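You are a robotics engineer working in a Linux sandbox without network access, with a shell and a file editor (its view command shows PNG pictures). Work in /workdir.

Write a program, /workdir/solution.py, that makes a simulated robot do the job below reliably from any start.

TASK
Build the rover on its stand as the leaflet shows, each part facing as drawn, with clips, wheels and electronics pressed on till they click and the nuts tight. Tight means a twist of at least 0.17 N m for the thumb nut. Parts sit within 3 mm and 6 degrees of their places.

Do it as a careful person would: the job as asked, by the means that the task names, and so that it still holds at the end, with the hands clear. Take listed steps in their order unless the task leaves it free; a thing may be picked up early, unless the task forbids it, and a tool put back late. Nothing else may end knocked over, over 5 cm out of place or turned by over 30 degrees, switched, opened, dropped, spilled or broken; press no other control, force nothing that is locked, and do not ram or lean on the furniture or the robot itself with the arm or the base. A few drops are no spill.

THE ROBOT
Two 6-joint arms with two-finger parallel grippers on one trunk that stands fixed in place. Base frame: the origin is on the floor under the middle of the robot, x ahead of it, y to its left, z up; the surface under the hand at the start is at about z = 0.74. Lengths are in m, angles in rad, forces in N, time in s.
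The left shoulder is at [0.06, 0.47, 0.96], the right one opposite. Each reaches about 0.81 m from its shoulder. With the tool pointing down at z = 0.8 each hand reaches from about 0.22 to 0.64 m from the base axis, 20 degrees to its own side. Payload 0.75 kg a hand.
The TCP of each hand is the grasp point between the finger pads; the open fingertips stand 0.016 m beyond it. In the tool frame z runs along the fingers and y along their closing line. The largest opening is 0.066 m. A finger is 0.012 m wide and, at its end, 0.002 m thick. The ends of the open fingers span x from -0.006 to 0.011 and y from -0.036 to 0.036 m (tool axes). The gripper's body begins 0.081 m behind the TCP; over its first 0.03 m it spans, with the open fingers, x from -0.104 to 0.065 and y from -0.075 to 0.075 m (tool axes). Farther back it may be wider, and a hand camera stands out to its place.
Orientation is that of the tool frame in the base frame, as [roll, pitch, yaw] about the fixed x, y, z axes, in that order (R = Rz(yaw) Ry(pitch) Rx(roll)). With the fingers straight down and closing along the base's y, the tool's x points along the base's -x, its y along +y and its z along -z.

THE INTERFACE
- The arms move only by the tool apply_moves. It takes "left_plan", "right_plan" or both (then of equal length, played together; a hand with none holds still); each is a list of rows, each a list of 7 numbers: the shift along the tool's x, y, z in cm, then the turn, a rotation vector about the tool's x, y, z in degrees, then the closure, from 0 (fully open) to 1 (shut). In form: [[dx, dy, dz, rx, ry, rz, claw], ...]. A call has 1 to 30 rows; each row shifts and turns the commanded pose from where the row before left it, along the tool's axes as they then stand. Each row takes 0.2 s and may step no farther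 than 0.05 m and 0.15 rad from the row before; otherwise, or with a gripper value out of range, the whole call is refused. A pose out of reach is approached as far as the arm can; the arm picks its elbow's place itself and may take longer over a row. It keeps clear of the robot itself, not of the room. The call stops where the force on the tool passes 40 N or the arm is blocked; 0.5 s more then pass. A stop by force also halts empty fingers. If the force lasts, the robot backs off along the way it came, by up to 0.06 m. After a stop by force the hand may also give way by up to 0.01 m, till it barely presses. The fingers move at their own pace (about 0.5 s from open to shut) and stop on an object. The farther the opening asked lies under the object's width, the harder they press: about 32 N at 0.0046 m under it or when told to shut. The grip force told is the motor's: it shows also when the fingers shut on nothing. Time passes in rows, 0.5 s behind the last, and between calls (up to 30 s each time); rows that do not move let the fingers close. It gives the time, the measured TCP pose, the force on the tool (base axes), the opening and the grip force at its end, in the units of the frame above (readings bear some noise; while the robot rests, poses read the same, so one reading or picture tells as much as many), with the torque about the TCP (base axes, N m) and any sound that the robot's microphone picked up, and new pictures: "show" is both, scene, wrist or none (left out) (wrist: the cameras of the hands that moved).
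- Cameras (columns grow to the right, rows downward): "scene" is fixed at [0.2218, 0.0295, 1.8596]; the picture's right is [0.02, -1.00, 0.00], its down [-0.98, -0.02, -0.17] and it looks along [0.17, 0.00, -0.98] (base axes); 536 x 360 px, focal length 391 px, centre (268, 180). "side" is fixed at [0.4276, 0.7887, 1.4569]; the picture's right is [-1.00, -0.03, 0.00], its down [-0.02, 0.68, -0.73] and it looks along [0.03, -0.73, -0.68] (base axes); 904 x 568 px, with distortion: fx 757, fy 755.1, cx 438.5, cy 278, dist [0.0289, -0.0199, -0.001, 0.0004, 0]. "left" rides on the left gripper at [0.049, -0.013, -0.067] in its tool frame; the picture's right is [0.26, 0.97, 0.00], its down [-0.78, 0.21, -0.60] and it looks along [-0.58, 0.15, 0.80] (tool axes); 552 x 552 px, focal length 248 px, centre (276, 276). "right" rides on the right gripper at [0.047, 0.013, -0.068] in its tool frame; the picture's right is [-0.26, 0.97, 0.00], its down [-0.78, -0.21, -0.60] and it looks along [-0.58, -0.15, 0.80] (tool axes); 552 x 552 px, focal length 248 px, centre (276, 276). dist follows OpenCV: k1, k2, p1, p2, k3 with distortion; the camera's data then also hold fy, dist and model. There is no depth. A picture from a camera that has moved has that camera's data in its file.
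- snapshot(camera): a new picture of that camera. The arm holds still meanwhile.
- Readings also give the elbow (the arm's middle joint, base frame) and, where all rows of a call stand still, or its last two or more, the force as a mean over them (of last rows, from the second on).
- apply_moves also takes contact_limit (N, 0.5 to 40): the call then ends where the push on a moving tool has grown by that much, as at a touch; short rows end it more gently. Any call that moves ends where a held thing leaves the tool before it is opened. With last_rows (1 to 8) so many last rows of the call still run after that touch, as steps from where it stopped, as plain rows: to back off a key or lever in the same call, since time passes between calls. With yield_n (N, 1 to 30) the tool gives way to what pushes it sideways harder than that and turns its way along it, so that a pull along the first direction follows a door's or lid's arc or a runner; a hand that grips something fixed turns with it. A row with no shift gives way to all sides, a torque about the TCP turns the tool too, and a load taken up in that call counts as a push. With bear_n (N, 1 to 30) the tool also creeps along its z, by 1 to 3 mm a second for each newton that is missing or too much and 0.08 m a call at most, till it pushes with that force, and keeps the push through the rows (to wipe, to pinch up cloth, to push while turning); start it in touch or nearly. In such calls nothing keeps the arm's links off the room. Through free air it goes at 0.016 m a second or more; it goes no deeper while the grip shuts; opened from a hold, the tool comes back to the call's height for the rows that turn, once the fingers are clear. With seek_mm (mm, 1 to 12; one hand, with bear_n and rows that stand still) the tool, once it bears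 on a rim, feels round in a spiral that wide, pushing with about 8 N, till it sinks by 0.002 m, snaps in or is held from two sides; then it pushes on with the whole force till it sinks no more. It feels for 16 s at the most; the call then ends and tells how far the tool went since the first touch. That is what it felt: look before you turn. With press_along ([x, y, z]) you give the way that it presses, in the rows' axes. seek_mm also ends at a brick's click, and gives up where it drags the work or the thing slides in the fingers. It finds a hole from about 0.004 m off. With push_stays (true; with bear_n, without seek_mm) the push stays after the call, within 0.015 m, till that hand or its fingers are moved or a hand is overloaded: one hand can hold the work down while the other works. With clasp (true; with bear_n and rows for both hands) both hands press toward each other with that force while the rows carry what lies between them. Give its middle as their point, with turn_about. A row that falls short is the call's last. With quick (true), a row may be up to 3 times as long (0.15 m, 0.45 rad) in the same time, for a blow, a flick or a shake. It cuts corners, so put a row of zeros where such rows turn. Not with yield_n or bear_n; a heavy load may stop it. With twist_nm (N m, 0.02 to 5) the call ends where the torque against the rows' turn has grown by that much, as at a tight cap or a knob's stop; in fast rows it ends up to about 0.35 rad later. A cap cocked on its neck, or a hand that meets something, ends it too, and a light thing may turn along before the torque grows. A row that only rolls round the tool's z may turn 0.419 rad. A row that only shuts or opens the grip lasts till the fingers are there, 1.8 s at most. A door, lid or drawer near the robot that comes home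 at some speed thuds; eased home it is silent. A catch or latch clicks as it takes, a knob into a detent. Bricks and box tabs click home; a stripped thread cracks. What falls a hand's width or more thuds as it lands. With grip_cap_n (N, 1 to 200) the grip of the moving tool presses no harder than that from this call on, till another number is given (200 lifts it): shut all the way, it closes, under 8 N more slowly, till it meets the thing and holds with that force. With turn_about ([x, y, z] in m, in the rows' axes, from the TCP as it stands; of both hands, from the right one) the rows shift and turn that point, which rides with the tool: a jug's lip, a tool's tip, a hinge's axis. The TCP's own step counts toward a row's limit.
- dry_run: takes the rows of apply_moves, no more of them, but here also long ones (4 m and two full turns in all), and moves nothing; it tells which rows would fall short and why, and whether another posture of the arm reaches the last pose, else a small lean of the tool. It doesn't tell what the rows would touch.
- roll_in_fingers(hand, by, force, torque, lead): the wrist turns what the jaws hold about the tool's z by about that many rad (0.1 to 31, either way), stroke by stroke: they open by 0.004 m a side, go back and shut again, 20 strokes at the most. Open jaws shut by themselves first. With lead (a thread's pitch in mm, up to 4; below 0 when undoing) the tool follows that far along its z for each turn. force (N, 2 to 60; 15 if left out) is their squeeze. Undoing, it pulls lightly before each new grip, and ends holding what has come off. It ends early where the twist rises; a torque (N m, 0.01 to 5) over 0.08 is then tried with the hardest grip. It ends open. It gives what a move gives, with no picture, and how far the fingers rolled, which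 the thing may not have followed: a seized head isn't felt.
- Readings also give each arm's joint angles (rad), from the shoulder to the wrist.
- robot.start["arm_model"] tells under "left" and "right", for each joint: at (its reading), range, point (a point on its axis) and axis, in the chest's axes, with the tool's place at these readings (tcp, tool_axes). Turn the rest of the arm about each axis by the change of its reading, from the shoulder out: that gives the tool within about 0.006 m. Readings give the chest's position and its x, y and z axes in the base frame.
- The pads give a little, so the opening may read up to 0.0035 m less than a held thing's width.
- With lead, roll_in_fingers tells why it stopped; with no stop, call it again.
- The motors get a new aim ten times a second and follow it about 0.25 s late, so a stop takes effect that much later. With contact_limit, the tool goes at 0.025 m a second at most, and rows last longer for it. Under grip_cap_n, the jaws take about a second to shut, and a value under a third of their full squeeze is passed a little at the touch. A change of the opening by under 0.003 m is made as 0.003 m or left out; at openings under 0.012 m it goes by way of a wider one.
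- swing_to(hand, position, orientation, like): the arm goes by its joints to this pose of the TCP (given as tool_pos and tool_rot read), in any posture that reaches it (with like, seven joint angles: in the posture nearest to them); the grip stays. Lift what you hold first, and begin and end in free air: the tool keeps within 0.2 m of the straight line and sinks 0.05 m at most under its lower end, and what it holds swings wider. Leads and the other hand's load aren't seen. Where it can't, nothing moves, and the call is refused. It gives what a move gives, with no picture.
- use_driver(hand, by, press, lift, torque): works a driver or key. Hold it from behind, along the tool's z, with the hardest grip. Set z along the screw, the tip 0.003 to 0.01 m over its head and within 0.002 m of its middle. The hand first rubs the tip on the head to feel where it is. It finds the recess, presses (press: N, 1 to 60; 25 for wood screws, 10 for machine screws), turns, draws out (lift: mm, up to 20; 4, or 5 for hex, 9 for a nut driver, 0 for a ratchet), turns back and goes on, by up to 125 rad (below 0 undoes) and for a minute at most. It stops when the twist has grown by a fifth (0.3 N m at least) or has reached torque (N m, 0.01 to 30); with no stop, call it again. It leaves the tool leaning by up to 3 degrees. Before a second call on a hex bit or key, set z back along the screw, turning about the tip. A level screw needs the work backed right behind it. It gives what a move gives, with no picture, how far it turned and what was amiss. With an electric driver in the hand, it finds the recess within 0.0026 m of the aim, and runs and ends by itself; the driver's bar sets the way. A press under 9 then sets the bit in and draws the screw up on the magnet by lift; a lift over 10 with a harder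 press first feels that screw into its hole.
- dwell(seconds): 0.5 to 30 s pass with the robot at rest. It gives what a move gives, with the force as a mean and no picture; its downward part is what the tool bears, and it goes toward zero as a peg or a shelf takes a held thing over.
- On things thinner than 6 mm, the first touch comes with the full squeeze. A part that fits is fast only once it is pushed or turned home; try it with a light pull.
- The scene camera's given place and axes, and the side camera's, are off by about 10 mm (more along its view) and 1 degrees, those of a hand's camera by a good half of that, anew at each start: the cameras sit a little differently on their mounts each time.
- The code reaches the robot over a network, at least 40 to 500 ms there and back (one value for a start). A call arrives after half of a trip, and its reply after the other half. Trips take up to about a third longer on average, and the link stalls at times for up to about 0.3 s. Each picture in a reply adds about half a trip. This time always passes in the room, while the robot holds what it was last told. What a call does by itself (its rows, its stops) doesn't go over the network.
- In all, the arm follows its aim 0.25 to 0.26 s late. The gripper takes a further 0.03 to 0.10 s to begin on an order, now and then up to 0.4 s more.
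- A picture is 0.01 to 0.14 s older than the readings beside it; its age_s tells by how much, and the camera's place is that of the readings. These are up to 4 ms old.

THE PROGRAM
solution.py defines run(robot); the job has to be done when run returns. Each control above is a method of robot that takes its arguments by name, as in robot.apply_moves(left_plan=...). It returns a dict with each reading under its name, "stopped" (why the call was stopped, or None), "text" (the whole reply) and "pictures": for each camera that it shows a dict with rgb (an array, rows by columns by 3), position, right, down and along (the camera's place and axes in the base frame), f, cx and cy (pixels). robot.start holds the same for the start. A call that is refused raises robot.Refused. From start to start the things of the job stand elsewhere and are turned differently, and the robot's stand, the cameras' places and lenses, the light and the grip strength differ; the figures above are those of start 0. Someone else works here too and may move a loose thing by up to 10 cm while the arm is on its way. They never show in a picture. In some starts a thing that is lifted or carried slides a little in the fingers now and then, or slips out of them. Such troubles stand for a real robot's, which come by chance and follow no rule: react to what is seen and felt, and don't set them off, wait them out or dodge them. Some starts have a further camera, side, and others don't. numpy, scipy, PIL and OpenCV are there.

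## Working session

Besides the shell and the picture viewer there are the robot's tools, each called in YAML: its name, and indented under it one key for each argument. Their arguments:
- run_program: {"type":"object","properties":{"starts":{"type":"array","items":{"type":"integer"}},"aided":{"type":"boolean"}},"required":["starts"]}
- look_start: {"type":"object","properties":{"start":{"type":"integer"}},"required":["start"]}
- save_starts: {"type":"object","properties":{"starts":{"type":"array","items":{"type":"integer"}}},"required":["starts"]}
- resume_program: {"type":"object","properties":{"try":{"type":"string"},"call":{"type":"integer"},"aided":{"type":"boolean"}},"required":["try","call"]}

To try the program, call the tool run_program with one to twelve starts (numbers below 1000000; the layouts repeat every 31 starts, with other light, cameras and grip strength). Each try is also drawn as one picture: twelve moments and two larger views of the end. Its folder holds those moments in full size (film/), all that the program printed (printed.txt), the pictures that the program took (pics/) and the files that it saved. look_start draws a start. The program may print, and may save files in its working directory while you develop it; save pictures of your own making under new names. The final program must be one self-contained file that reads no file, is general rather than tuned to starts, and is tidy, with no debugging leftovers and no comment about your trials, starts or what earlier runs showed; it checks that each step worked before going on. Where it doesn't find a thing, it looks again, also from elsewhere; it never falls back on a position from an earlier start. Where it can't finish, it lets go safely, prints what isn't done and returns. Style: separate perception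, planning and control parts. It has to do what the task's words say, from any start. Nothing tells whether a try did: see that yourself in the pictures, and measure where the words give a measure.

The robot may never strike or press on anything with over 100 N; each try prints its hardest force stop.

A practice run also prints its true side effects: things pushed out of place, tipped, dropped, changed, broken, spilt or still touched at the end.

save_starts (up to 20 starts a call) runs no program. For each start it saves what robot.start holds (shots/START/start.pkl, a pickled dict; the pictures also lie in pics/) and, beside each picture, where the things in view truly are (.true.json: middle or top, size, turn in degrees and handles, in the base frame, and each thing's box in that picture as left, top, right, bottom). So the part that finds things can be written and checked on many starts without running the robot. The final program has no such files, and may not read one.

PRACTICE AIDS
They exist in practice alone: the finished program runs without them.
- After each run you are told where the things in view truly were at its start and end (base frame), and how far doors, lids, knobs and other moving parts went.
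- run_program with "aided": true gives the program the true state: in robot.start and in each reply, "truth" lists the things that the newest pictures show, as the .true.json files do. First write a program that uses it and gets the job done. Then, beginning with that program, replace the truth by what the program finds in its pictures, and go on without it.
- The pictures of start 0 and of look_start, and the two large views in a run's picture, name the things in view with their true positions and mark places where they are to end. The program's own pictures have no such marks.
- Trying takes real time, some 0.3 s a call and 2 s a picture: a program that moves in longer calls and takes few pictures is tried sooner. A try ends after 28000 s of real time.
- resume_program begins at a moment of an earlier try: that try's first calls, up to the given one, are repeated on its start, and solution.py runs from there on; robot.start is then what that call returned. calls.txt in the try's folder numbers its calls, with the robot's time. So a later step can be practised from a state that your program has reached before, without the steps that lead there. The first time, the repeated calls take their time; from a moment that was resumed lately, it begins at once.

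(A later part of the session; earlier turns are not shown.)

```bash
cd /workdir && cat src/a_geometry.py src/b_models.py
```

```text
"""Builds the rover kit on its stand.

Lengths are in mm and angles in rad; poses are 4 x 4 matrices in the robot's base frame.
Parts: geometry, models of the kit, perception, planning, control, and the job itself.
"""
import copy
import functools
import itertools

import cv2
import numpy as np
from scipy.spatial import ConvexHull
from scipy.spatial.transform import Rotation

# ======================================================================================
# Geometry
# ======================================================================================

DEG = np.pi / 180
EX, EY, EZ = np.eye(3)
TABLE_Z = 740.0


def norm(v):
    return float(np.linalg.norm(v))


def unit(v):
    v = np.asarray(v, float)
    return v / np.maximum(np.linalg.norm(v, axis=-1, keepdims=True), 1e-12)


def rot(vector):
    """Rotation matrix of a rotation vector."""
    return cv2.Rodrigues(np.asarray(vector, float))[0]


def rotvec(matrix):
    return Rotation.from_matrix(matrix[:3, :3]).as_rotvec()


def angle_between(a, b):
    return float(np.arccos(np.clip(unit(a) @ unit(b), -1, 1)))


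def turn_onto(a, b):
    """The shortest rotation that takes direction a to direction b."""
    axis = np.cross(a, b)
    if norm(axis) < 1e-9:
        axis = np.cross(a, EX if abs(unit(a)[0]) < 0.9 else EY)
    return rot(unit(axis) * angle_between(a, b))


def pose(position=(0, 0, 0), rotation=np.eye(3)):
    T = np.eye(4)
    T[:3, :3], T[:3, 3] = rotation, position
    return T


def spin(vector, about=(0, 0, 0)):
    """Rigid turn by a rotation vector about a point."""
    R = rot(vector)
    return pose(np.asarray(about, float) - R @ about, R)


def inv(T):
    return pose(-T[:3, :3].T @ T[:3, 3], T[:3, :3].T)


def apply(T, points):
    return np.asarray(points, float) @ T[:3, :3].T + T[:3, 3]


def orthonormal(R):
    u, _, v = np.linalg.svd(R)
    return u @ v


def twist(step, about):
    """Rigid motion of a 6-vector (shift, turn about a point)."""
    return pose(step[:3]) @ spin(step[3:], about)


def carried_along(points, origins, axes):
    """Shift and turn at points for a unit turn about each axis."""
    return np.concatenate([np.cross(axes, points - origins), axes], -1)


def gap(A, B):
    """Shift and turn, in the outer frame, that lead from pose A to pose B."""
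    return np.r_[B[:3, 3] - A[:3, 3], rotvec(B[:3, :3] @ A[:3, :3].T)]


def blend(A, B, share):
    return twist(gap(A, B) * share, A[:3, 3]) @ A


def wrap(angle):
    return (angle + np.pi) % (2 * np.pi) - np.pi


def along(axis, u, v, w):
    """Points from coordinates across (u, v) and along (w) a named axis."""
    u, v, w = np.broadcast_arrays(u, v, w)
    order = {"x": (w, u, v), "y": (u, w, v), "z": (u, v, w)}[axis]
    return np.stack(order, -1).reshape(-1, 3).astype(float)


def box(x, y, z):
    return np.array(list(itertools.product(x, y, z)), float)


def lathe(profile, at=(0, 0), axis="z", sides=16):
    """Corners of a round body, from (radius, height) pairs."""
    a = np.arange(sides) * 2 * np.pi / sides
    r, h = np.array(profile, float).T[:, :, None]
    r = r * 2 / (1 + np.cos(np.pi / sides))
    return along(axis, at[0] + r * np.cos(a), at[1] + r * np.sin(a), h)


def rod(radius, span, at=(0, 0), axis="z", sides=16):
    return lathe([(radius, span[0]), (radius, span[1])], at, axis, sides)


def slab(half_x, half_y, radius, z):
    """Corners of a plate with rounded corners."""
    a = (np.arange(4)[:, None] + np.linspace(0, 1, 5)).ravel() * np.pi / 2
    sx, sy = np.repeat([1, -1, -1, 1], 5), np.repeat([1, 1, -1, -1], 5)
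    x, y = sx * (half_x - radius) + radius * np.cos(a), sy * (half_y - radius) + radius * np.sin(a)
    return along("z", x, y, np.array(z, float)[:, None])


class Solid:
    """A convex body of one material."""

    def __init__(self, corners, material):
        self.corners, self.material = corners, material
        hull = ConvexHull(corners)
        _, first = np.unique(hull.equations.round(5), axis=0, return_index=True)
        self.normals, self.offsets = hull.equations[first, :3], hull.equations[first, 3]
        self.centre = (corners.min(0) + corners.max(0)) / 2
        self.radius = np.linalg.norm(corners - self.centre, axis=1).max()
        self.edges = []
        for f, (triangle, beside) in enumerate(zip(hull.simplices, hull.neighbors)):
            for k, g in enumerate(beside):
                n1, n2 = hull.equations[f, :3], hull.equations[g, :3]
                if g > f and n1 @ n2 < 0.99999:
                    self.edges.append((triangle[k - 1], triangle[k - 2], n1, n2))


class Shape:
    """A rigid thing made of convex solids, with points spread along its edges."""

    def __init__(self, pieces, spacing=2.0):
        self.pieces, self.solids = pieces, [Solid(corners, material) for corners, material in pieces]
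        self.corners = np.vstack([s.corners for s in self.solids])
        self.low, self.high = self.corners.min(0), self.corners.max(0)
        self.centre = (self.low + self.high) / 2
        self.radius = np.linalg.norm(self.corners - self.centre, axis=1).max()
        self.centres = np.array([s.centre for s in self.solids])
        self.radii = np.array([s.radius for s in self.solids])
        rows, start = [], 0
        for number, solid in enumerate(self.solids):
            for i, j, n1, n2 in solid.edges:
                length = norm(solid.corners[i] - solid.corners[j])
                count = max(1, round(length / spacing))
                if length > 0.3:
                    rows += [(start + i, start + j, number, (k + 0.5) / count, length / count, *n1, *n2)
                             for k in range(count)]
            start += len(solid.corners)
        rows = np.array(rows)
        self.ends, self.owner = rows[:, :2].astype(int), rows[:, 2].astype(int)
        self.share, self.length = rows[:, 3:4], rows[:, 4]
        self.n1, self.n2 = rows[:, 5:8], rows[:, 8:11]
        a, b = self.corners[self.ends[:, 0]], self.corners[self.ends[:, 1]]
        self.points, self.tangents = a + (b - a) * self.share, unit(b - a)
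        self.sharp = (self.n1 * self.n2).sum(1) < np.cos(35 * DEG)
        self.probes = np.vstack([self.corners, self.points])
        self.planes = np.vstack([np.c_[s.normals, s.offsets] for s in self.solids])
        self.faces = np.array([len(s.normals) for s in self.solids])

    def distances(self, points, chosen=None):
        """How far points (own frame) lie outside each solid, or each chosen one; never more than it really is."""
        chosen = np.ones(len(self.solids), bool) if chosen is None else chosen
        planes, faces = self.planes[np.repeat(chosen, self.faces)], self.faces[chosen]
        return np.maximum.reduceat(planes[:, :3] @ points.T + planes[:, 3:], np.cumsum(faces) - faces, axis=0)

    def cast(self, origin, rays):
        """Distance, solid and normal of the first hit of unit rays (own frame)."""
        distance, owner = np.full(len(rays), np.inf), np.full(len(rays), -1)
        normal = np.zeros((len(rays), 3))
        to = self.centres - origin
        ahead = to @ rays.T
        near = ((to ** 2).sum(1) - self.radii ** 2)[:, None] < ahead * np.abs(ahead)
        for number in np.flatnonzero(near.any(1)):
            solid, index = self.solids[number], np.flatnonzero(near[number])
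            slope = rays[index] @ solid.normals.T
            slope[np.abs(slope) < 1e-12] = 1e-12
            t = -(solid.normals @ origin + solid.offsets) / slope
            entry = np.where(slope < 0, t, -np.inf)
            face = entry.argmax(1)
            first = entry[np.arange(len(index)), face]
            hit = (first < np.where(slope > 0, t, np.inf).min(1)) & (first > 0) & (first < distance[index])
            index = index[hit]
            distance[index], owner[index], normal[index] = first[hit], number, solid.normals[face[hit]]
        return distance, owner, normal
# ======================================================================================
# Models of the kit. The rover's frame: x across, y to the rear, z up from the chassis plate.
# ======================================================================================

SIDES = (-1, 1)
POSTS = [(43, 73.5), (-43, 73.5), (38, -71.5), (-38, -71.5)]
STAND_HEIGHT, PLATE = 40.0, 4.0


def mark(radius, z, at=(0, 0)):
    """The mouth of a hole in a level face."""
    return rod(radius, (z, z + 0.05), at, sides=12), "hole"


def stand_pieces():
    top = STAND_HEIGHT
    pieces = [(box((-27, 27), (-45.5, 74.5), (0, top)), "wood"), (box((-45, 45), (-35.5, 64.5), (0, 3.5)), "white")]
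    pieces += [(lathe([(r, top), (r, top + 9.5), (r - 1.4, top + 13)], (0, y), sides=12), "metal")
               for r, y in ((2.4, 2.5), (3.9, 62.5))]
    return pieces + [mark(3.1, 3.5, (37 * k, y)) for k in SIDES for y in (-25.5, 54.5)]


def chassis_pieces():
    pieces = [(slab(52.5, 83.5, 9, (-PLATE, 0)), "blue"), mark(2.3, 0, (0, 2.5)), mark(3.95, 0, (0, 62.5)),
              (rod(8, (-21, -PLATE), (0, -68)), "other")]
    for at in POSTS:
        pieces += [(rod(2.2, (0, 45.6), at, sides=12), "blue"),
                   (lathe([(2.47, 45.6), (2.47, 60.7), (1.5, 62.2)], at, sides=12), "metal")]
    for k in SIDES:
        walls = [((36, 38.6), (-60.1, -14.9), 8.5), ((22.3, 36), (-60.1, -57.5), 8.5), ((22.3, 36), (-17.5, -14.9), 8.5),
                 ((28.8, 49.3), (-11.9, -9.5), 7.2), ((28.8, 49.3), (61.5, 63.9), 7.2)]
        walls += [(x, y, 7.2) for x in ((26.4, 28.8), (49.3, 51.7)) for y in ((-11.9, 13.6), (31.3, 63.9))]
        pieces += [(box(k * np.array(x), y, (0, height)), "blue") for x, y, height in walls]
    return pieces


def deck_pieces():
    pieces = [(slab(52.5, 83.5, 9, (-PLATE, 0)), "white"), (box((-22, 22), (-13.5, -3.5), (18, 27.6)), "black"),
              (rod(9, (0, 8.4), (0, -37.5)), "black"), mark(4.26, 8.4, (0, -37.5)),
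              (box((-10.9, 10.9), (-74.4, -64.4), (0, 9.8)), "black"),
              (box((-6.2, 6.2), (-70.7, -68.1), (9.8, 9.85)), "hole")]
    pieces += [mark(2.9, 0, at) for at in POSTS]
    for k in SIDES:
        pieces += [(box((14 * k, 22 * k), (-13.5, -3.5), (0, 18)), "black")]
        for y in (16.5, 72.5):
            pieces += [(rod(3.5, (0, 4.8), (21 * k, y), sides=12), "metal"),
                       (lathe([(1.5, 4.8), (1.5, 9.4), (0.75, 10.9)], (21 * k, y), sides=8), "metal")]
    return pieces


def battery_pieces():
    return [(slab(35, 19, 4.3, (0, 20.4)), "green"), (box((-25, 25), (-13, 13), (20.4, 20.6)), "white")]


def motor_pieces():
    return [(box((-9.6, 9.6), (-12.8, 34.5), (-11, 11)), "yellow"), (rod(10.1, (-31.2, -12.8), axis="y"), "metal"),
            (rod(10.1, (-35, -31.2), axis="y"), "black"),
            (lathe([(2.56, 9.6), (2.56, 25), (1.6, 27)], (23.6, 0), "x", 12), "white")]


def clip_pieces():
    depth = (-7.6, 7.6)
    legs = [(np.vstack([box((9.9 * k, 13.3 * k), depth, (-15.2, 4.4)), box((11.1 * k, 13.3 * k), depth, (-17.6,))]), "red")
            for k in SIDES]
    return legs + [(box((-13.3, 13.3), depth, (4.4, 8.4)), "red"), (box((-6, 6), depth, (8.4, 18)), "red")]


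def wheel_pieces():
    """The axle lies along x; the spoked side faces +x."""
    pieces = [(lathe([(30, -12.7), (32.5, -9.5), (32.5, 9.5), (30, 12.7)], axis="x", sides=32), "black"),
              (rod(24.3, (-12.8, 12.8), axis="x", sides=24), "yellow"), (rod(3, (-12.85, -12.8), axis="x"), "hole")]
    return pieces


def spacer_pieces():
    return [(rod(6, (-21, 21)), "metal"), mark(3.2, 21), mark(3.2, -21.05)]


def nut_pieces():
    return [(rod(12, (4, 13), sides=24), "brass"), (rod(7, (0, 4)), "brass"), mark(2.75, 13), mark(2.75, -0.05)]


def board_pieces():
    pieces = [(slab(26.7, 34, 3.3, (0, 1.6)), "green"), (box((-7.1, 7.1), (19.9, 34), (1.6, 12)), "white"),
              (box((-6.9, 6.9), (-8.9, 4.9), (1.6, 2.8)), "hole")]
    for k in SIDES:
        pieces += [(box((21.5 * k, 26.6 * k), (-22, 22), (1.6, 10.1)), "black")]
        pieces += [mark(1.9, 1.6, (21 * k, y)) for y in (-28, 28)]
    return pieces


def sensor_pieces():
    blade = np.vstack([box((-6, 6), (-1.1, 1.1), (0, -6.5)), box((-5.3, 5.3), (-0.4, 0.4), (-8,))])
    pieces = [(box((-22.5, 22.5), (-0.8, 0.6), (5, 26)), "blue"), (box((-14, 14), (0.6, 1.9), (10, 21)), "black"),
              (box((-8, 8), (-2.1, 2.1), (0, 5)), "black"), (blade, "brass")]
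    return pieces + [(rod(8, (-13, -0.8), (12.8 * k, 15.5), "y"), "metal") for k in SIDES]


def beacon_pieces():
    return [(rod(10.65, (0, 9)), "black"), (lathe([(10.25, 9), (10.25, 21), (8.15, 26)]), "orange"),
            (lathe([(2.6, -8), (3.7, -7), (3.7, 0)], sides=12), "black")]


def leaflet_pieces():
    sheet = box((0, 1.5), (-210, 210), (0, 297)) @ rot(30 * DEG * EY).T
    return [(sheet, "white")]


class Kind:
    """A sort of part: its shape, the ways it can lie and the places where it can be pinched.

    patch: the colours that give it away, their least share of its smallest face and their height over the table.
    downs: own directions that point down when it lies on the table, the usual ones first.
    perches: heights of its origin at which it may be found upright on a holder.
    pinches: middle, closing direction and width of each pair of faces that the fingers can take.
    axle: its axis, if it is round; halves: axes about which half a turn changes nothing.
    """

    def __init__(self, name, pieces, patch, downs, pinches=(), axle=None, halves=(), perches=()):
        self.name, self.pinches, self.axle = name, pinches, axle
        self.colours, self.patch, self.patch_height = patch
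        self.shape, self.body = Shape(pieces, 2.0), solid_body(pieces)
        self.flips = [np.eye(4)] + [spin(np.pi * axis) for axis in halves]
        self.rests = [self.resting(unit(down)) for down in downs]
        self.perches = [pose((0, 0, TABLE_Z + height)) for height in perches]

    def resting(self, down):
        """The pose, over the base's origin, in which it lies on the table on its face in this direction."""
        planes = ConvexHull(self.body.corners).equations
        centre = self.body.centre if self.axle is None else self.axle * (self.axle @ self.body.centre)
        face = planes[np.argmax(planes[:, :3] @ down / -(planes[:, :3] @ centre + planes[:, 3]))]
        R = turn_onto(face[:3], -EZ)
        return pose([*-(R @ centre)[:2], TABLE_Z - face[3]], R)

    def stances(self):
        """The poses, over the base's origin, in which it may be found."""
        poses = []
        for T in self.perches[:1] + self.rests:
            upright = self.axle is not None and abs(T[2, :3] @ self.axle) > 0.9
            count = 1 if upright else int(np.clip(self.shape.radius * 0.7, 18, 60))
            poses += [spin(2 * np.pi * k / count * EZ) @ T for k in range(count)]
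        return poses

    def nearest(self, T, wanted):
        """Of all poses that look just like T, the one turned most like another."""
        poses = [T @ flip for flip in self.flips]
        if self.axle is not None:
            poses = [pose(P[:3, 3], turn_onto(wanted[:3, :3] @ self.axle, P[:3, :3] @ self.axle) @ wanted[:3, :3])
                     for P in poses]
        return min(poses, key=lambda P: norm(gap(P, wanted)[3:]))

    def settled(self, T):
        """The pose nearest to T in which it lies on the table or a holder."""
        options = []
        for rest, flip in itertools.product(self.rests + self.perches, self.flips):
            up = (rest @ flip)[2, :3]
            if self.axle is not None:
                lengthwise = up @ self.axle
                across = unit(T[2, :3] - self.axle * (T[2, :3] @ self.axle) + 1e-9 * EY)
                up = lengthwise * self.axle + np.sqrt(max(0.0, 1 - lengthwise ** 2)) * across
            options.append(pose([*T[:2, 3], rest[2, 3]], turn_onto(T[:3, :3] @ up, EZ) @ T[:3, :3]))
        return min(options, key=lambda P: norm(gap(T, P) * [1, 1, 1, 100, 100, 100]))


def solid_body(pieces):
    return Shape([piece for piece in pieces if piece[1] != "hole"], 4.0)


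STAND = Kind("stand", stand_pieces(), (["wood"], 0.5, 35), [-EZ])
LEAFLET = Kind("leaflet", leaflet_pieces(), (["white"], 0.5, 100), [], perches=[0])
CHASSIS = Kind("chassis", chassis_pieces(), (["blue"], 0.5, 25), [-EZ], perches=[23.7, STAND_HEIGHT + PLATE])
DECK = Kind("upper deck", deck_pieces(), (["black"], 0.06, 30), [-EZ], perches=[16])
BATTERY = Kind("battery", battery_pieces(), (["green"], 0.4, 15), [-EZ], halves=[EZ])
MOTOR = Kind("motor", motor_pieces(), (["yellow"], 0.5, 14), [-EZ, EZ, -EX])
CLIP = Kind("clip", clip_pieces(), (["red"], 0.3, 9), [EY, -EZ, EX], halves=[EZ])
WHEEL = Kind("wheel", wheel_pieces(), (["black"], 0.4, 38), [EX, -EX], axle=EX, perches=[36])
SPACER = Kind("spacer", spacer_pieces(), (["metal"], 0.3, 25), [-EZ, EX], axle=EZ, halves=[EX], perches=[29])
NUT = Kind("thumb nut", nut_pieces(), (["brass", "metal"], 0.3, 9), [-EZ, EZ], axle=EZ)
BOARD = Kind("board", board_pieces(), (["green"], 0.8, 3), [-EZ])
SENSOR = Kind("sensor", sensor_pieces(), (["blue"], 0.2, 12), [-EY, EY, (0, -0.4, 1), (1, -0.2, 0.3), (-1, -0.2, 0.3)])
BEACON = Kind("beacon", beacon_pieces(), (["orange"], 0.25, 12), [EX, EZ], axle=EZ)
```

```bash
cd /workdir && cat src/b_zrobot.py src/c_vision.py
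```

```text
# ======================================================================================
# Model of the robot
# ======================================================================================

HANDS = ("left", "right")
OPENING = 66.0
FINGERTIP = np.array([3.0, 0.0, 16.0])


def turns(axis, angles):
    """Rotations about one coordinate axis."""
    R = np.zeros(np.shape(angles) + (3, 3))
    i, j = (axis + 1) % 3, (axis + 2) % 3
    R[..., axis, axis], R[..., i, i], R[..., j, j] = 1, np.cos(angles), np.cos(angles)
    R[..., j, i], R[..., i, j] = np.sin(angles), -np.sin(angles)
    return R


class Chain:
    """Kinematics of one arm: waist, shoulder, elbow and a wrist of three joints. Works on batches."""

    AXES = (2, 1, 1, 2, 1, 2)
    LINKS = np.array([(0, 0, 0), (59.6, 0, 300), (0, 0, 300), (0, 0, 0), (0, 0, 0), (0, 0, 200)])
    LOW = np.array([-2.0, -1.7, 0.42, -2.95, 0.25, -2.97])
    HIGH = np.array([2.0, 1.17, 2.9, 2.95, 2.13, 2.97])
    MASSES = {1: (0.8, (20, 0, 200)), 2: (0.75, (0, 0, 170)), 5: (0.75, (-20, 0, 90))}

    def __init__(self, shoulder):
        self.shoulder = np.array(shoulder, float)

    def links(self, q):
        """A point on each joint's axis, the axes, the weight's torque about them (N m) and the tool's pose."""
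        q = np.asarray(q, float)
        R, p = np.broadcast_to(np.eye(3), q.shape[:-1] + (3, 3)), np.broadcast_to(self.shoulder, q.shape[:-1] + (3,))
        origins, axes, torque = np.zeros(q.shape + (3,)), np.zeros(q.shape + (3,)), np.zeros(q.shape)
        for j, axis in enumerate(self.AXES):
            origins[..., j, :], axes[..., j, :] = p, R[..., axis]
            R = R @ turns(axis, q[..., j])
            if j in self.MASSES:
                mass, centre = self.MASSES[j]
                lever = (p + R @ np.array(centre, float))[..., None, :] - origins
                torque += 0.00981 * mass * (axes[..., 1] * lever[..., 0] - axes[..., 0] * lever[..., 1])
            p = p + R @ self.LINKS[j]
        T = np.zeros(q.shape[:-1] + (4, 4))
        T[..., :3, :3], T[..., :3, 3], T[..., 3, 3] = R, p, 1
        return origins, axes, torque, T

    def tool(self, q):
        return self.links(q)[3]

    def solve(self, T):
        """Joint angles for tool poses; a pose too far away gets a stretched elbow, which allows() rejects."""
        wrist = T[..., :3, 3] - self.LINKS[5, 2] * T[..., :3, 2] - self.shoulder
        upper, fore, crank = norm(self.LINKS[1]), self.LINKS[2, 2], np.arctan2(self.LINKS[1, 0], self.LINKS[1, 2])
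        bend = np.arccos(np.clip(((wrist ** 2).sum(-1) - upper ** 2 - fore ** 2) / (2 * upper * fore), -1, 1))
        waist, elbow = np.arctan2(wrist[..., 1], wrist[..., 0]), bend + crank
        shoulder = (np.arctan2(np.hypot(wrist[..., 0], wrist[..., 1]), wrist[..., 2]) - crank
                    - np.arctan2(fore * np.sin(bend), upper + fore * np.cos(bend)))
        M = turns(1, -shoulder - elbow) @ turns(2, -waist) @ T[..., :3, :3]
        return np.stack([waist, shoulder, elbow, np.arctan2(M[..., 1, 2], M[..., 0, 2]),
                         np.arccos(np.clip(M[..., 2, 2], -1, 1)), np.arctan2(M[..., 2, 1], -M[..., 2, 0])], -1)

    def allows(self, q):
        return ((q > self.LOW) & (q < self.HIGH)).all(-1)

    def strain(self, q):
        """How awkward postures are: close to a limit, stretched or with the wrist nearly straight."""
        room = np.minimum(q - self.LOW, self.HIGH - q)
        cost = (np.clip(1 - room / [0.2, 0.15, 0.35, 0.5, 0.4, 0.2], 0, 1) ** 2).sum(-1) + 0.1 * np.abs(q[..., 3])
        return np.where(self.allows(q), cost, np.inf)


def finger_pieces(opening, margin=0.0):
    """The tapering ends of both fingers, in the tool's frame."""
    wider = margin * np.array([-1, 1])
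    return [(np.vstack([box((-2, 8) + wider, k * (opening / 2 + np.array([0.15, 1.75]) + wider), (16 + margin,)),
                        box((-18.6, 17.7) + 2 * wider, k * (opening / 2 + np.array([4.5, 22.2]) + 2 * wider), (-32,))]),
             "black") for k in SIDES]


def finger_root_pieces(opening):
    levels = [((-18.6, 17.7), (4.5, 22.2), -32), ((-25, 28), (5, 25), -41), ((-28, 28), (6, 25), -55),
              ((-20, 20), (3, 25), -73)]
    return [(np.vstack([box(x, k * (opening / 2 + np.array(y)), (z,)) for x, y, z in levels]), "black") for k in SIDES]


def finger_shape(opening, margin=0.0):
    return Shape(finger_pieces(opening, margin), 1.5)


def finger_root_shape(opening):
    return Shape(finger_root_pieces(opening), 50)


@functools.lru_cache(maxsize=None)
def gripper_shape(hand, opening):
    """Fingers, rail, motor, wrist, the housing behind and the camera in front."""
    camera = -15 if hand == "left" else 15
    body = [box((-24, 24), (-78, 78), (-102, -70)), box((-38, 30), (-30, 30), (-225, -100)),
            np.vstack([box((-109,), (-26, 26), (-120, -86)), box((-36,), (-26, 26), (-145, -100))]),
            np.vstack([box((43, 70), (camera - 15, camera + 15), (-95, -64)),
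                       box((22,), (camera - 7, camera + 7), (-90, -76))])]
    return Shape(finger_pieces(opening) + finger_root_pieces(opening) + [(corners, "black") for corners in body], 5)


def trunk_shape():
    """The platform that carries the arms, and their feet."""
    feet = [(rod(105, (800, 990), (60, 470 * k)), "black") for k in SIDES]
    return Shape(feet + [(box((-100, 182), (-680, 680), (760, 845)), "black")], 20)
# ======================================================================================
# Perception: pictures, and models fitted to them
# ======================================================================================

MATERIALS = ["blue", "green", "red", "yellow", "brass", "wood", "orange", "black", "white", "metal", "hole", "other"]
MATERIAL = {name: number for number, name in enumerate(MATERIALS)}
UNKNOWN = MATERIAL["other"]
# hue and its spread in degrees, and the saturations between which the colour becomes certain
HUES = {"blue": (222, 16, 0.06, 0.22), "green": (142, 22, 0.05, 0.18), "red": (0, 10, 0.12, 0.3),
        "yellow": (50, 7, 0.12, 0.4), "brass": (43, 8, 0.08, 0.25), "wood": (31, 7, 0.1, 0.25),
        "orange": (22, 8, 0.3, 0.5)}


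def ramp(value, low, high):
    return np.clip((value - low) / (high - low), 0, 1)


def likeness(colours):
    """How much colours (the bare table being 1, 1, 1) look like each material."""
    r, g, b = np.moveaxis(colours, -1, 0)
    x, y, level = r - (g + b) / 2, (g - b) * 0.866, colours.max(-1)
    hue, saturation = np.arctan2(y, x), np.hypot(x, y) / (level + 0.15)
    grey = 1 - ramp(saturation, 0.12, 0.25)
    table = {name: np.exp(-0.5 * (wrap(hue - centre * DEG) / (spread * DEG)) ** 2) * ramp(saturation, low, high)
             for name, (centre, spread, low, high) in HUES.items()}
    table["black"] = grey * (1 - ramp(level, 0.4, 0.7))
    table["white"] = grey * ramp(level, 0.55, 1.05)
    table["metal"] = grey * ramp(level, 0.1, 0.3)
    table["hole"] = table["other"] = np.ones_like(level)
    return np.stack([table[name] for name in MATERIALS], -1).astype(np.float32)


class Frame:
    """A pose that a fit may adjust."""

    def __init__(self, T):
        self.T = np.array(T, float)


class Picture(Frame):
    """A camera's picture; T is the camera's pose (x right, y down, z along)."""

    SCALE = np.float32(8192)

    def __init__(self, data):
        super().__init__(pose(np.array(data["position"]) * 1000,
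                              orthonormal(np.array([data["right"], data["down"], data["along"]]).T)))
        self.f, self.centre = float(data["f"]), np.array([data["cx"], data["cy"]]) - 0.5
        rgb = np.ascontiguousarray(data["rgb"])
        if data.get("dist") is not None:
            lens = np.array([[self.f, 0, self.centre[0]], [0, data.get("fy", self.f), self.centre[1]], [0, 0, 1]])
            plain = lens.copy()
            plain[1, 1] = self.f
            rgb = cv2.undistort(rgb, lens, np.array(data["dist"], float), None, plain)
        self.rgb = rgb  #D
        self.size, self.hidden, self.riders = np.array(rgb.shape[1::-1]), np.zeros(rgb.shape[:2], np.uint8), []
        smooth = cv2.GaussianBlur(rgb.astype(np.float32), (0, 0), 0.6)
        self.levels = (smooth / self.table_colour(smooth) * self.SCALE).astype(np.uint16)

    def table_colour(self, smooth):
        v, u = np.mgrid[4:self.size[1]:8, 4:self.size[0]:8]
        uv = np.c_[u.ravel(), v.ravel()]
        colours, spot = smooth[uv[:, 1], uv[:, 0]] + 1, self.on_level(uv, TABLE_Z)
        usable = (np.ptp(colours, axis=1) < 0.3 * colours.max(1)) & (colours.mean(1) > 70)
        central = usable & (np.abs(spot[:, 0] - 480) < 260) & (np.abs(spot[:, 1]) < 600)
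        colours = colours[central if central.sum() > 150 else usable]
        if len(colours) < 20:
            return np.full(3, 170, np.float32)
        level = colours.mean(1)
        return (np.median(colours / level[:, None], axis=0) * np.percentile(level, 65)).astype(np.float32)

    def project(self, points):
        local = apply(inv(self.T), points)
        return local[..., :2] / np.maximum(local[..., 2:], 1e-3) * self.f + self.centre

    def rays(self, uv):
        flat = (np.asarray(uv, float) - self.centre) / self.f
        return unit(np.concatenate([flat, np.ones_like(flat[..., :1])], -1)) @ self.T[:3, :3].T

    def on_level(self, uv, z):
        rays = self.rays(uv)
        return self.T[:3, 3] + rays * ((z - self.T[2, 3]) / np.minimum(rays[..., 2], -1e-3))[..., None]

    def shows(self, uv, margin=2):
        inside = ((uv > margin) & (uv < self.size - 1 - margin)).all(-1)
        u, v = np.moveaxis(np.clip(np.rint(uv), 0, self.size - 1).astype(int), -1, 0)
        return inside & (self.hidden[v, u] == 0)

    def sample(self, uv):
        levels = cv2.remap(self.levels, uv.astype(np.float32), None, cv2.INTER_LINEAR, borderMode=cv2.BORDER_REPLICATE)
        return levels / self.SCALE

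    def cover(self, things, margin):
        """The pixels that things cover, widened by a margin."""
        mask = np.zeros_like(self.hidden)
        for thing in things:
            for solid in thing.shape.solids:
                corners = apply(thing.T, solid.corners)
                uv = self.project(corners[(corners - self.T[:3, 3]) @ self.T[:3, 2] > 2])
                if len(uv) > 2:
                    cv2.fillConvexPoly(mask, cv2.convexHull(np.clip(np.rint(uv), -9999, 9999).astype(np.int32)), 1)
        return cv2.dilate(mask, cv2.getStructuringElement(cv2.MORPH_ELLIPSE, (2 * margin + 1,) * 2))

    def share_seen(self, thing):
        """How much of a thing lies in the picture and outside its hidden parts."""
        points = apply(thing.T, thing.shape.points[::max(1, len(thing.shape.points) // 40)])
        return float((self.shows(self.project(points)) & ((points - self.T[:3, 3]) @ self.T[:3, 2] > 15)).mean())


class Thing(Frame):
    """A shape at a pose."""

    def __init__(self, shape, T):
        super().__init__(T)
        self.shape = shape


def cast(things, origin, rays):
    """First hits of unit rays: distance, thing, solid, material and normal."""
    distance, normal = np.full(len(rays), np.inf), np.zeros((len(rays), 3))
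    which, solid, material = np.full(len(rays), -1), np.full(len(rays), -1), np.full(len(rays), UNKNOWN)
    for number, thing in enumerate(things):
        to = apply(thing.T, thing.shape.centre) - origin
        ahead = rays @ to
        index = np.flatnonzero(to @ to - thing.shape.radius ** 2 < ahead * np.abs(ahead))
        if len(index):
            d, owner, n = thing.shape.cast(apply(inv(thing.T), origin), rays[index] @ thing.T[:3, :3])
            hit = d < distance[index]
            index, owner = index[hit], owner[hit]
            distance[index], which[index], solid[index] = d[hit], number, owner
            material[index] = np.array([MATERIAL[s.material] for s in thing.shape.solids])[owner]
            normal[index] = n[hit] @ thing.T[:3, :3].T
    return distance, which, solid, material, normal


class Outline:
    """The edges of one thing that a picture should show, and where they are found in it."""

    def __init__(self, picture, thing, others=(), most=900):
        self.picture, self.thing = picture, thing
        shape, eye = thing.shape, picture.T[:3, 3]
        to_eye = apply(inv(thing.T), eye) - shape.points
        front1, front2 = (shape.n1 * to_eye).sum(1) > 0, (shape.n2 * to_eye).sum(1) > 0
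        index = np.flatnonzero((front1 != front2) | (front1 & shape.sharp))
        points = apply(thing.T, shape.points[index])
        index = index[picture.shows(picture.project(points)) & ((points - eye) @ picture.T[:3, 2] > 15)]
        thinning = max(1.0, len(index) / (2 * most))
        index = index[np.arange(0, len(index) - 0.5, thinning).astype(int)]
        points = apply(thing.T, shape.points[index])
        uv = picture.project(points)
        tangent = picture.project(points + shape.tangents[index] @ thing.T[:3, :3].T) - uv
        length = np.linalg.norm(tangent, axis=1) * shape.length[index] * thinning
        normal = unit(tangent[:, ::-1] * [1, -1])
        riders = [Thing(rider.shape, picture.T @ rider.T) for rider in picture.riders]
        hits = cast([thing] + [o for o in others if o is not thing] + riders, eye,
                    picture.rays(np.vstack([uv + 0.6 * normal, uv - 0.6 * normal])))
        distance, which, solid, material, facing = (h.reshape(2, len(index), *h.shape[1:]) for h in hits)
        depth = np.linalg.norm(points - eye, axis=1)
        own = (which == 0) & (solid == shape.owner[index])
        slack = 0.7 + 2.5 * depth / picture.f
        seen = own.any(0) & (distance > depth - slack).all(0) & (length > 0.2)
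        same = (material[0] == material[1]) & ((facing[0] * facing[1]).sum(1) > 0.85)
        step = np.ptp(np.minimum(distance, 1e4), axis=0) > 2 * slack
        keep = seen & (~same | step)
        faint = np.where(same, 0.3, np.where(material[0] == material[1], 0.6, 1.0))
        faint = faint * np.where((np.abs(points[:, 2] - TABLE_Z) < 2.5) & (material == UNKNOWN).any(0), 0.4, 1)
        self.index, self.normal, self.material = index[keep], normal[keep], material[:, keep]
        self.weight = (np.minimum(length, 4) / 3 * faint)[keep]
        self.found, self.strength = np.zeros((keep.sum(), 1, 2)), np.zeros((keep.sum(), 1))

    def points(self):
        return apply(self.thing.T, self.thing.shape.points[self.index])

    def search(self, reach):
        """Collects the likely places of each edge point within reach pixels across it."""
        if not len(self.index):
            return
        uv, normal = self.picture.project(self.points()), self.normal
        offsets = np.arange(-reach - 2.5, reach + 2.6, 0.5)
        line = uv[:, None] + offsets[:, None] * normal[:, None]
        aside = (normal[:, ::-1] * [1, -1])[:, None]
        colours = sum(self.picture.sample(line + k * aside) for k in (-1, 0, 1)) / 3
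        change = colours[:, 2:] - colours[:, :-2]
        tint = change - change.mean(-1, keepdims=True)
        slope = np.sqrt((change ** 2).mean(-1) + 3 * (tint ** 2).mean(-1))
        before, here, after = slope[:, 2:-4], slope[:, 3:-3], slope[:, 4:-2]
        peak = (here > before) & (here >= after) & self.picture.shows(line[:, 4:-4], 1)
        best = np.argsort(-here * peak, axis=1)[:, :2 + int(reach / 2)]
        row = np.arange(len(uv))[:, None]
        before, here, after = before[row, best], here[row, best], after[row, best]
        place = offsets[best + 4] + 0.25 * np.clip((before - after) / np.minimum(before - 2 * here + after, -1e-6), -1, 1)
        plus, minus = colours[row, best + 7], colours[row, best + 1]
        floor = 0.012 + 0.03 * (plus + minus).mean(-1) / 2
        self.strength = peak[row, best] * here ** 2 / (here ** 2 + floor ** 2) * self.agreement(plus, minus)
        self.found = uv[:, None] + place[..., None] * normal[:, None]

    def agreement(self, plus, minus):
        """How well the colours on both sides of an edge suit the materials expected there."""
        row, (a, b) = np.arange(len(plus)), self.material
        on_plus, on_minus = likeness(plus), likeness(minus)
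        darker = (minus.mean(-1) - plus.mean(-1)) / (minus.mean(-1) + plus.mean(-1) + 0.1)
        tone = np.array([{"black": -2, "hole": -1, "white": 1}.get(name, 0) for name in MATERIALS])
        votes = np.sign(tone[b] - tone[a])[:, None] * np.clip(darker * 8, -1, 1) * 0.7
        for material, sign in ((a, 1), (b, -1)):
            coloured = (material < len(HUES))[:, None]
            votes = votes + coloured * sign * 2 * (on_plus[row, :, material] - on_minus[row, :, material])
        present = np.where((a == b)[:, None], np.maximum(on_plus[row, :, a], on_minus[row, :, a]),
                           on_plus[row, :, a] * 0.5 + on_minus[row, :, b] * 0.5)
        expected = np.where((a == b) | ((tone[a] == tone[b]) & (np.minimum(a, b) >= len(HUES))), 0.7, 0.3)
        return np.clip(expected[:, None] + votes, 0.03, 1) * (0.2 + 0.8 * ramp(present, 0.1, 0.7))

    def misses(self, spread):
        """Each point's distance to its likeliest place in the picture, and the trust in that place."""
        miss = ((self.found - self.picture.project(self.points())[:, None]) * self.normal[:, None]).sum(-1)
        trust = self.strength * np.exp(-0.5 * (miss / spread) ** 2)
        row, best = np.arange(len(miss)), trust.argmax(1)
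        return miss[row, best], trust[row, best]

    def pull(self):
        """Pixels across the edge for each mm that its point moves."""
        local = apply(inv(self.picture.T), self.points())
        inward = -(self.normal * local[:, :2]).sum(1) / local[:, 2]
        return (np.c_[self.normal, inward] * self.picture.f / local[:, 2:]) @ self.picture.T[:3, :3].T

    def quality(self):
        """The share of the expected edges that the picture bears out."""
        return float(self.weight @ self.misses(0.9)[1] / (self.weight.sum() + 1))

    def evidence(self):
        """The thing's pose as seen from the camera, and the information on it, in the thing's own axes."""
        (miss, trust), T = self.misses(0.7), self.thing.T
        pull, weight = self.pull() @ T[:3, :3], np.sqrt(trust * self.weight) / 0.8
        rows = np.c_[pull, np.cross(self.thing.shape.points[self.index], pull)] * weight[:, None]
        information = rows.T @ rows
        step = np.linalg.solve(information + np.diag(np.repeat([4.0, 0.08], 3) ** -2), rows.T @ (miss * weight))
        return inv(self.picture.T) @ T @ pose(step[:3], rot(step[3:])), information


class Tie:
    """What is known of a frame's pose beforehand: relative to another frame, or to the base."""

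    def __init__(self, frame, shift, turn, to=None, axes=None):
        self.frame, self.to = frame, to or Frame(np.eye(4))
        self.relative = inv(self.to.T) @ frame.T
        axes = np.eye(3) if axes is None else axes
        self.weights = np.kron(np.eye(2), axes.T) / np.r_[np.broadcast_to(shift, 3), np.broadcast_to(turn, 3)][:, None]


class Fit:
    """Adjusts frames so that the edges of things fall on their edges in pictures."""

    def __init__(self, sights, ties, others=()):
        self.sights, self.ties = sights, ties
        self.frames = list({id(t.frame): t.frame for t in ties}.values())
        self.slot = {id(f): slice(6 * k, 6 * k + 6) for k, f in enumerate(self.frames)}
        self.others = list({id(t): t for t in [*others, *(thing for _, thing in sights)]}.values())
        self.outlines, self.information = [], np.eye(6 * len(self.frames))

    def run(self, reach=6, most=900):
        while True:
            self.outlines = [Outline(picture, thing, self.others, most) for picture, thing in self.sights]
            for outline in self.outlines:
                outline.search(max(reach, 2))
            for share in (0.6, 0.5, 0.4, 0.3):
                self.step(max(reach * share, 0.6))
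            if reach <= 2:
                return self
            reach = max(reach * 0.5, 2)

    def rows(self, outline, spread):
        miss, trust = outline.misses(spread)
        pull, points = outline.pull(), outline.points()
        rows = np.zeros((len(miss), 6 * len(self.frames)))
        for frame, sign in ((outline.thing, 1), (outline.picture, -1)):
            if id(frame) in self.slot:
                rows[:, self.slot[id(frame)]] = sign * np.c_[pull, np.cross(points - frame.T[:3, 3], pull)]
        weight = np.sqrt(trust * outline.weight) / (1.3 * spread)
        return rows * weight[:, None], miss * weight

    def tie_rows(self, tie):
        rows = np.zeros((6, 6 * len(self.frames)))
        rows[:, self.slot[id(tie.frame)]] = np.eye(6)
        if id(tie.to) in self.slot:
            lever = -np.eye(6)
            lever[:3, 3:] = -np.cross(np.eye(3), tie.frame.T[:3, 3] - tie.to.T[:3, 3]).T
            rows[:, self.slot[id(tie.to)]] = lever
        return tie.weights @ rows, tie.weights @ gap(tie.frame.T, tie.to.T @ tie.relative)

    def step(self, spread):
        blocks = [self.rows(o, spread) for o in self.outlines if len(o.index)] + [self.tie_rows(t) for t in self.ties]
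        self.information = sum(a.T @ a for a, _ in blocks)
        change = np.linalg.solve(self.information, sum(a.T @ b for a, b in blocks))
        for frame in self.frames:
            frame.T = twist(change[self.slot[id(frame)]], frame.T[:3, 3]) @ frame.T

    def quality(self, thing):
        """The share of a thing's expected edges that was found, and their length in pixels."""
        outlines = [o for o in self.outlines if o.thing is thing]
        lengths = np.array([3 * o.weight.sum() for o in outlines])
        return float(lengths @ [o.quality() for o in outlines] / (lengths.sum() + 1e-6)), float(lengths.sum())


class Matcher:
    """Slides outlines over a part of a picture to find where they match best."""

    def __init__(self, picture, middle, half, slack=1.2):
        self.picture, self.half = picture, int(half)
        self.corner = np.rint(middle).astype(int) - self.half
        v, u = np.mgrid[:2 * self.half + 1, :2 * self.half + 1]
        uv = np.stack([u, v], -1) + self.corner
        colours, shown = picture.sample(uv), picture.shows(uv, 0)
        du, dv = cv2.Sobel(colours, -1, 1, 0) / 8, cv2.Sobel(colours, -1, 0, 1) / 8
        slopes = [np.sqrt(((du * np.cos(a) + dv * np.sin(a)) ** 2).mean(-1)) for a in np.arange(8) * np.pi / 8]
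        floor = 0.008 + 0.02 * colours.mean(-1)
        self.edges = []
        for k in range(8):
            edge = np.maximum(slopes[k] - slopes[k - 4], 0)
            edge = np.where(shown, edge ** 2 / (edge ** 2 + floor ** 2), 0.3).astype(np.float32)
            self.edges.append(cv2.GaussianBlur(edge, (0, 0), slack))
        self.looks = np.where(shown, np.moveaxis(likeness(colours), -1, 0), 0.3).astype(np.float32)

    def best_shift(self, outline, reach):
        """The best score of an outline and its shift in pixels."""
        uv = self.picture.project(outline.points()) - self.corner
        turn = np.rint(np.arctan2(outline.normal[:, 1], outline.normal[:, 0]) / np.pi * 8).astype(int) % 8
        spots = np.rint([uv, uv + 1.8 * outline.normal, uv - 1.8 * outline.normal]).astype(int)
        spots = np.clip(spots, reach, 2 * self.half - reach)
        total = np.zeros((2 * reach + 1,) * 2, np.float32)
        for k, (a, b) in enumerate(outline.material.T):
            here, plus, minus = ((slice(v - reach, v + reach + 1), slice(u - reach, u + reach + 1))
                                 for u, v in spots[:, k])
            if a == UNKNOWN:
                a, b, plus, minus = b, a, minus, plus
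            if b != UNKNOWN:
                colour = (self.looks[a][plus] + self.looks[b][minus]) / 2
            elif a < len(HUES) or a == MATERIAL["black"]:
                colour = self.looks[a][plus] * (1 - 0.8 * self.looks[a][minus])
            else:
                colour = self.looks[a][plus]
            total += outline.weight[k] * (self.edges[turn[k]][here] + 0.2) * (colour + 0.15)
        v, u = np.unravel_index(total.argmax(), total.shape)
        return float(total[v, u] / (outline.weight.sum() + 3)), np.array([u - reach, v - reach])


def match_poses(picture, shape, poses, reach, others=(), level=True):
    """Ranks poses of a shape, each shifted by up to reach mm (on its level, or across the view)."""
    middles = np.array([apply(T, shape.centre) for T in poses])
    local = apply(inv(picture.T), middles.mean(0))
    if local[2] < 20:
        return []
    scale = picture.f / local[2]
    pixels = int(np.clip(reach * scale, 2, 90))
    extent = (shape.radius + np.linalg.norm(middles - middles.mean(0), axis=1).max()) * scale * norm(local) / local[2]
    matcher = Matcher(picture, picture.project(middles.mean(0)), min(extent + pixels + 6, 420))
    ranked = []
    for T, middle in zip(poses, middles):
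        outline = Outline(picture, Thing(shape, T), others, most=70)
        if len(outline.index) > 5:
            score, shift = matcher.best_shift(outline, pixels)
            uv, eye = picture.project(middle) + shift, picture.T[:3, 3]
            moved = picture.on_level(uv, middle[2]) if level else eye + picture.rays(uv) * norm(middle - eye)
            ranked.append((score, pose(moved - middle) @ T))
    return sorted(ranked, key=lambda entry: -entry[0])
```

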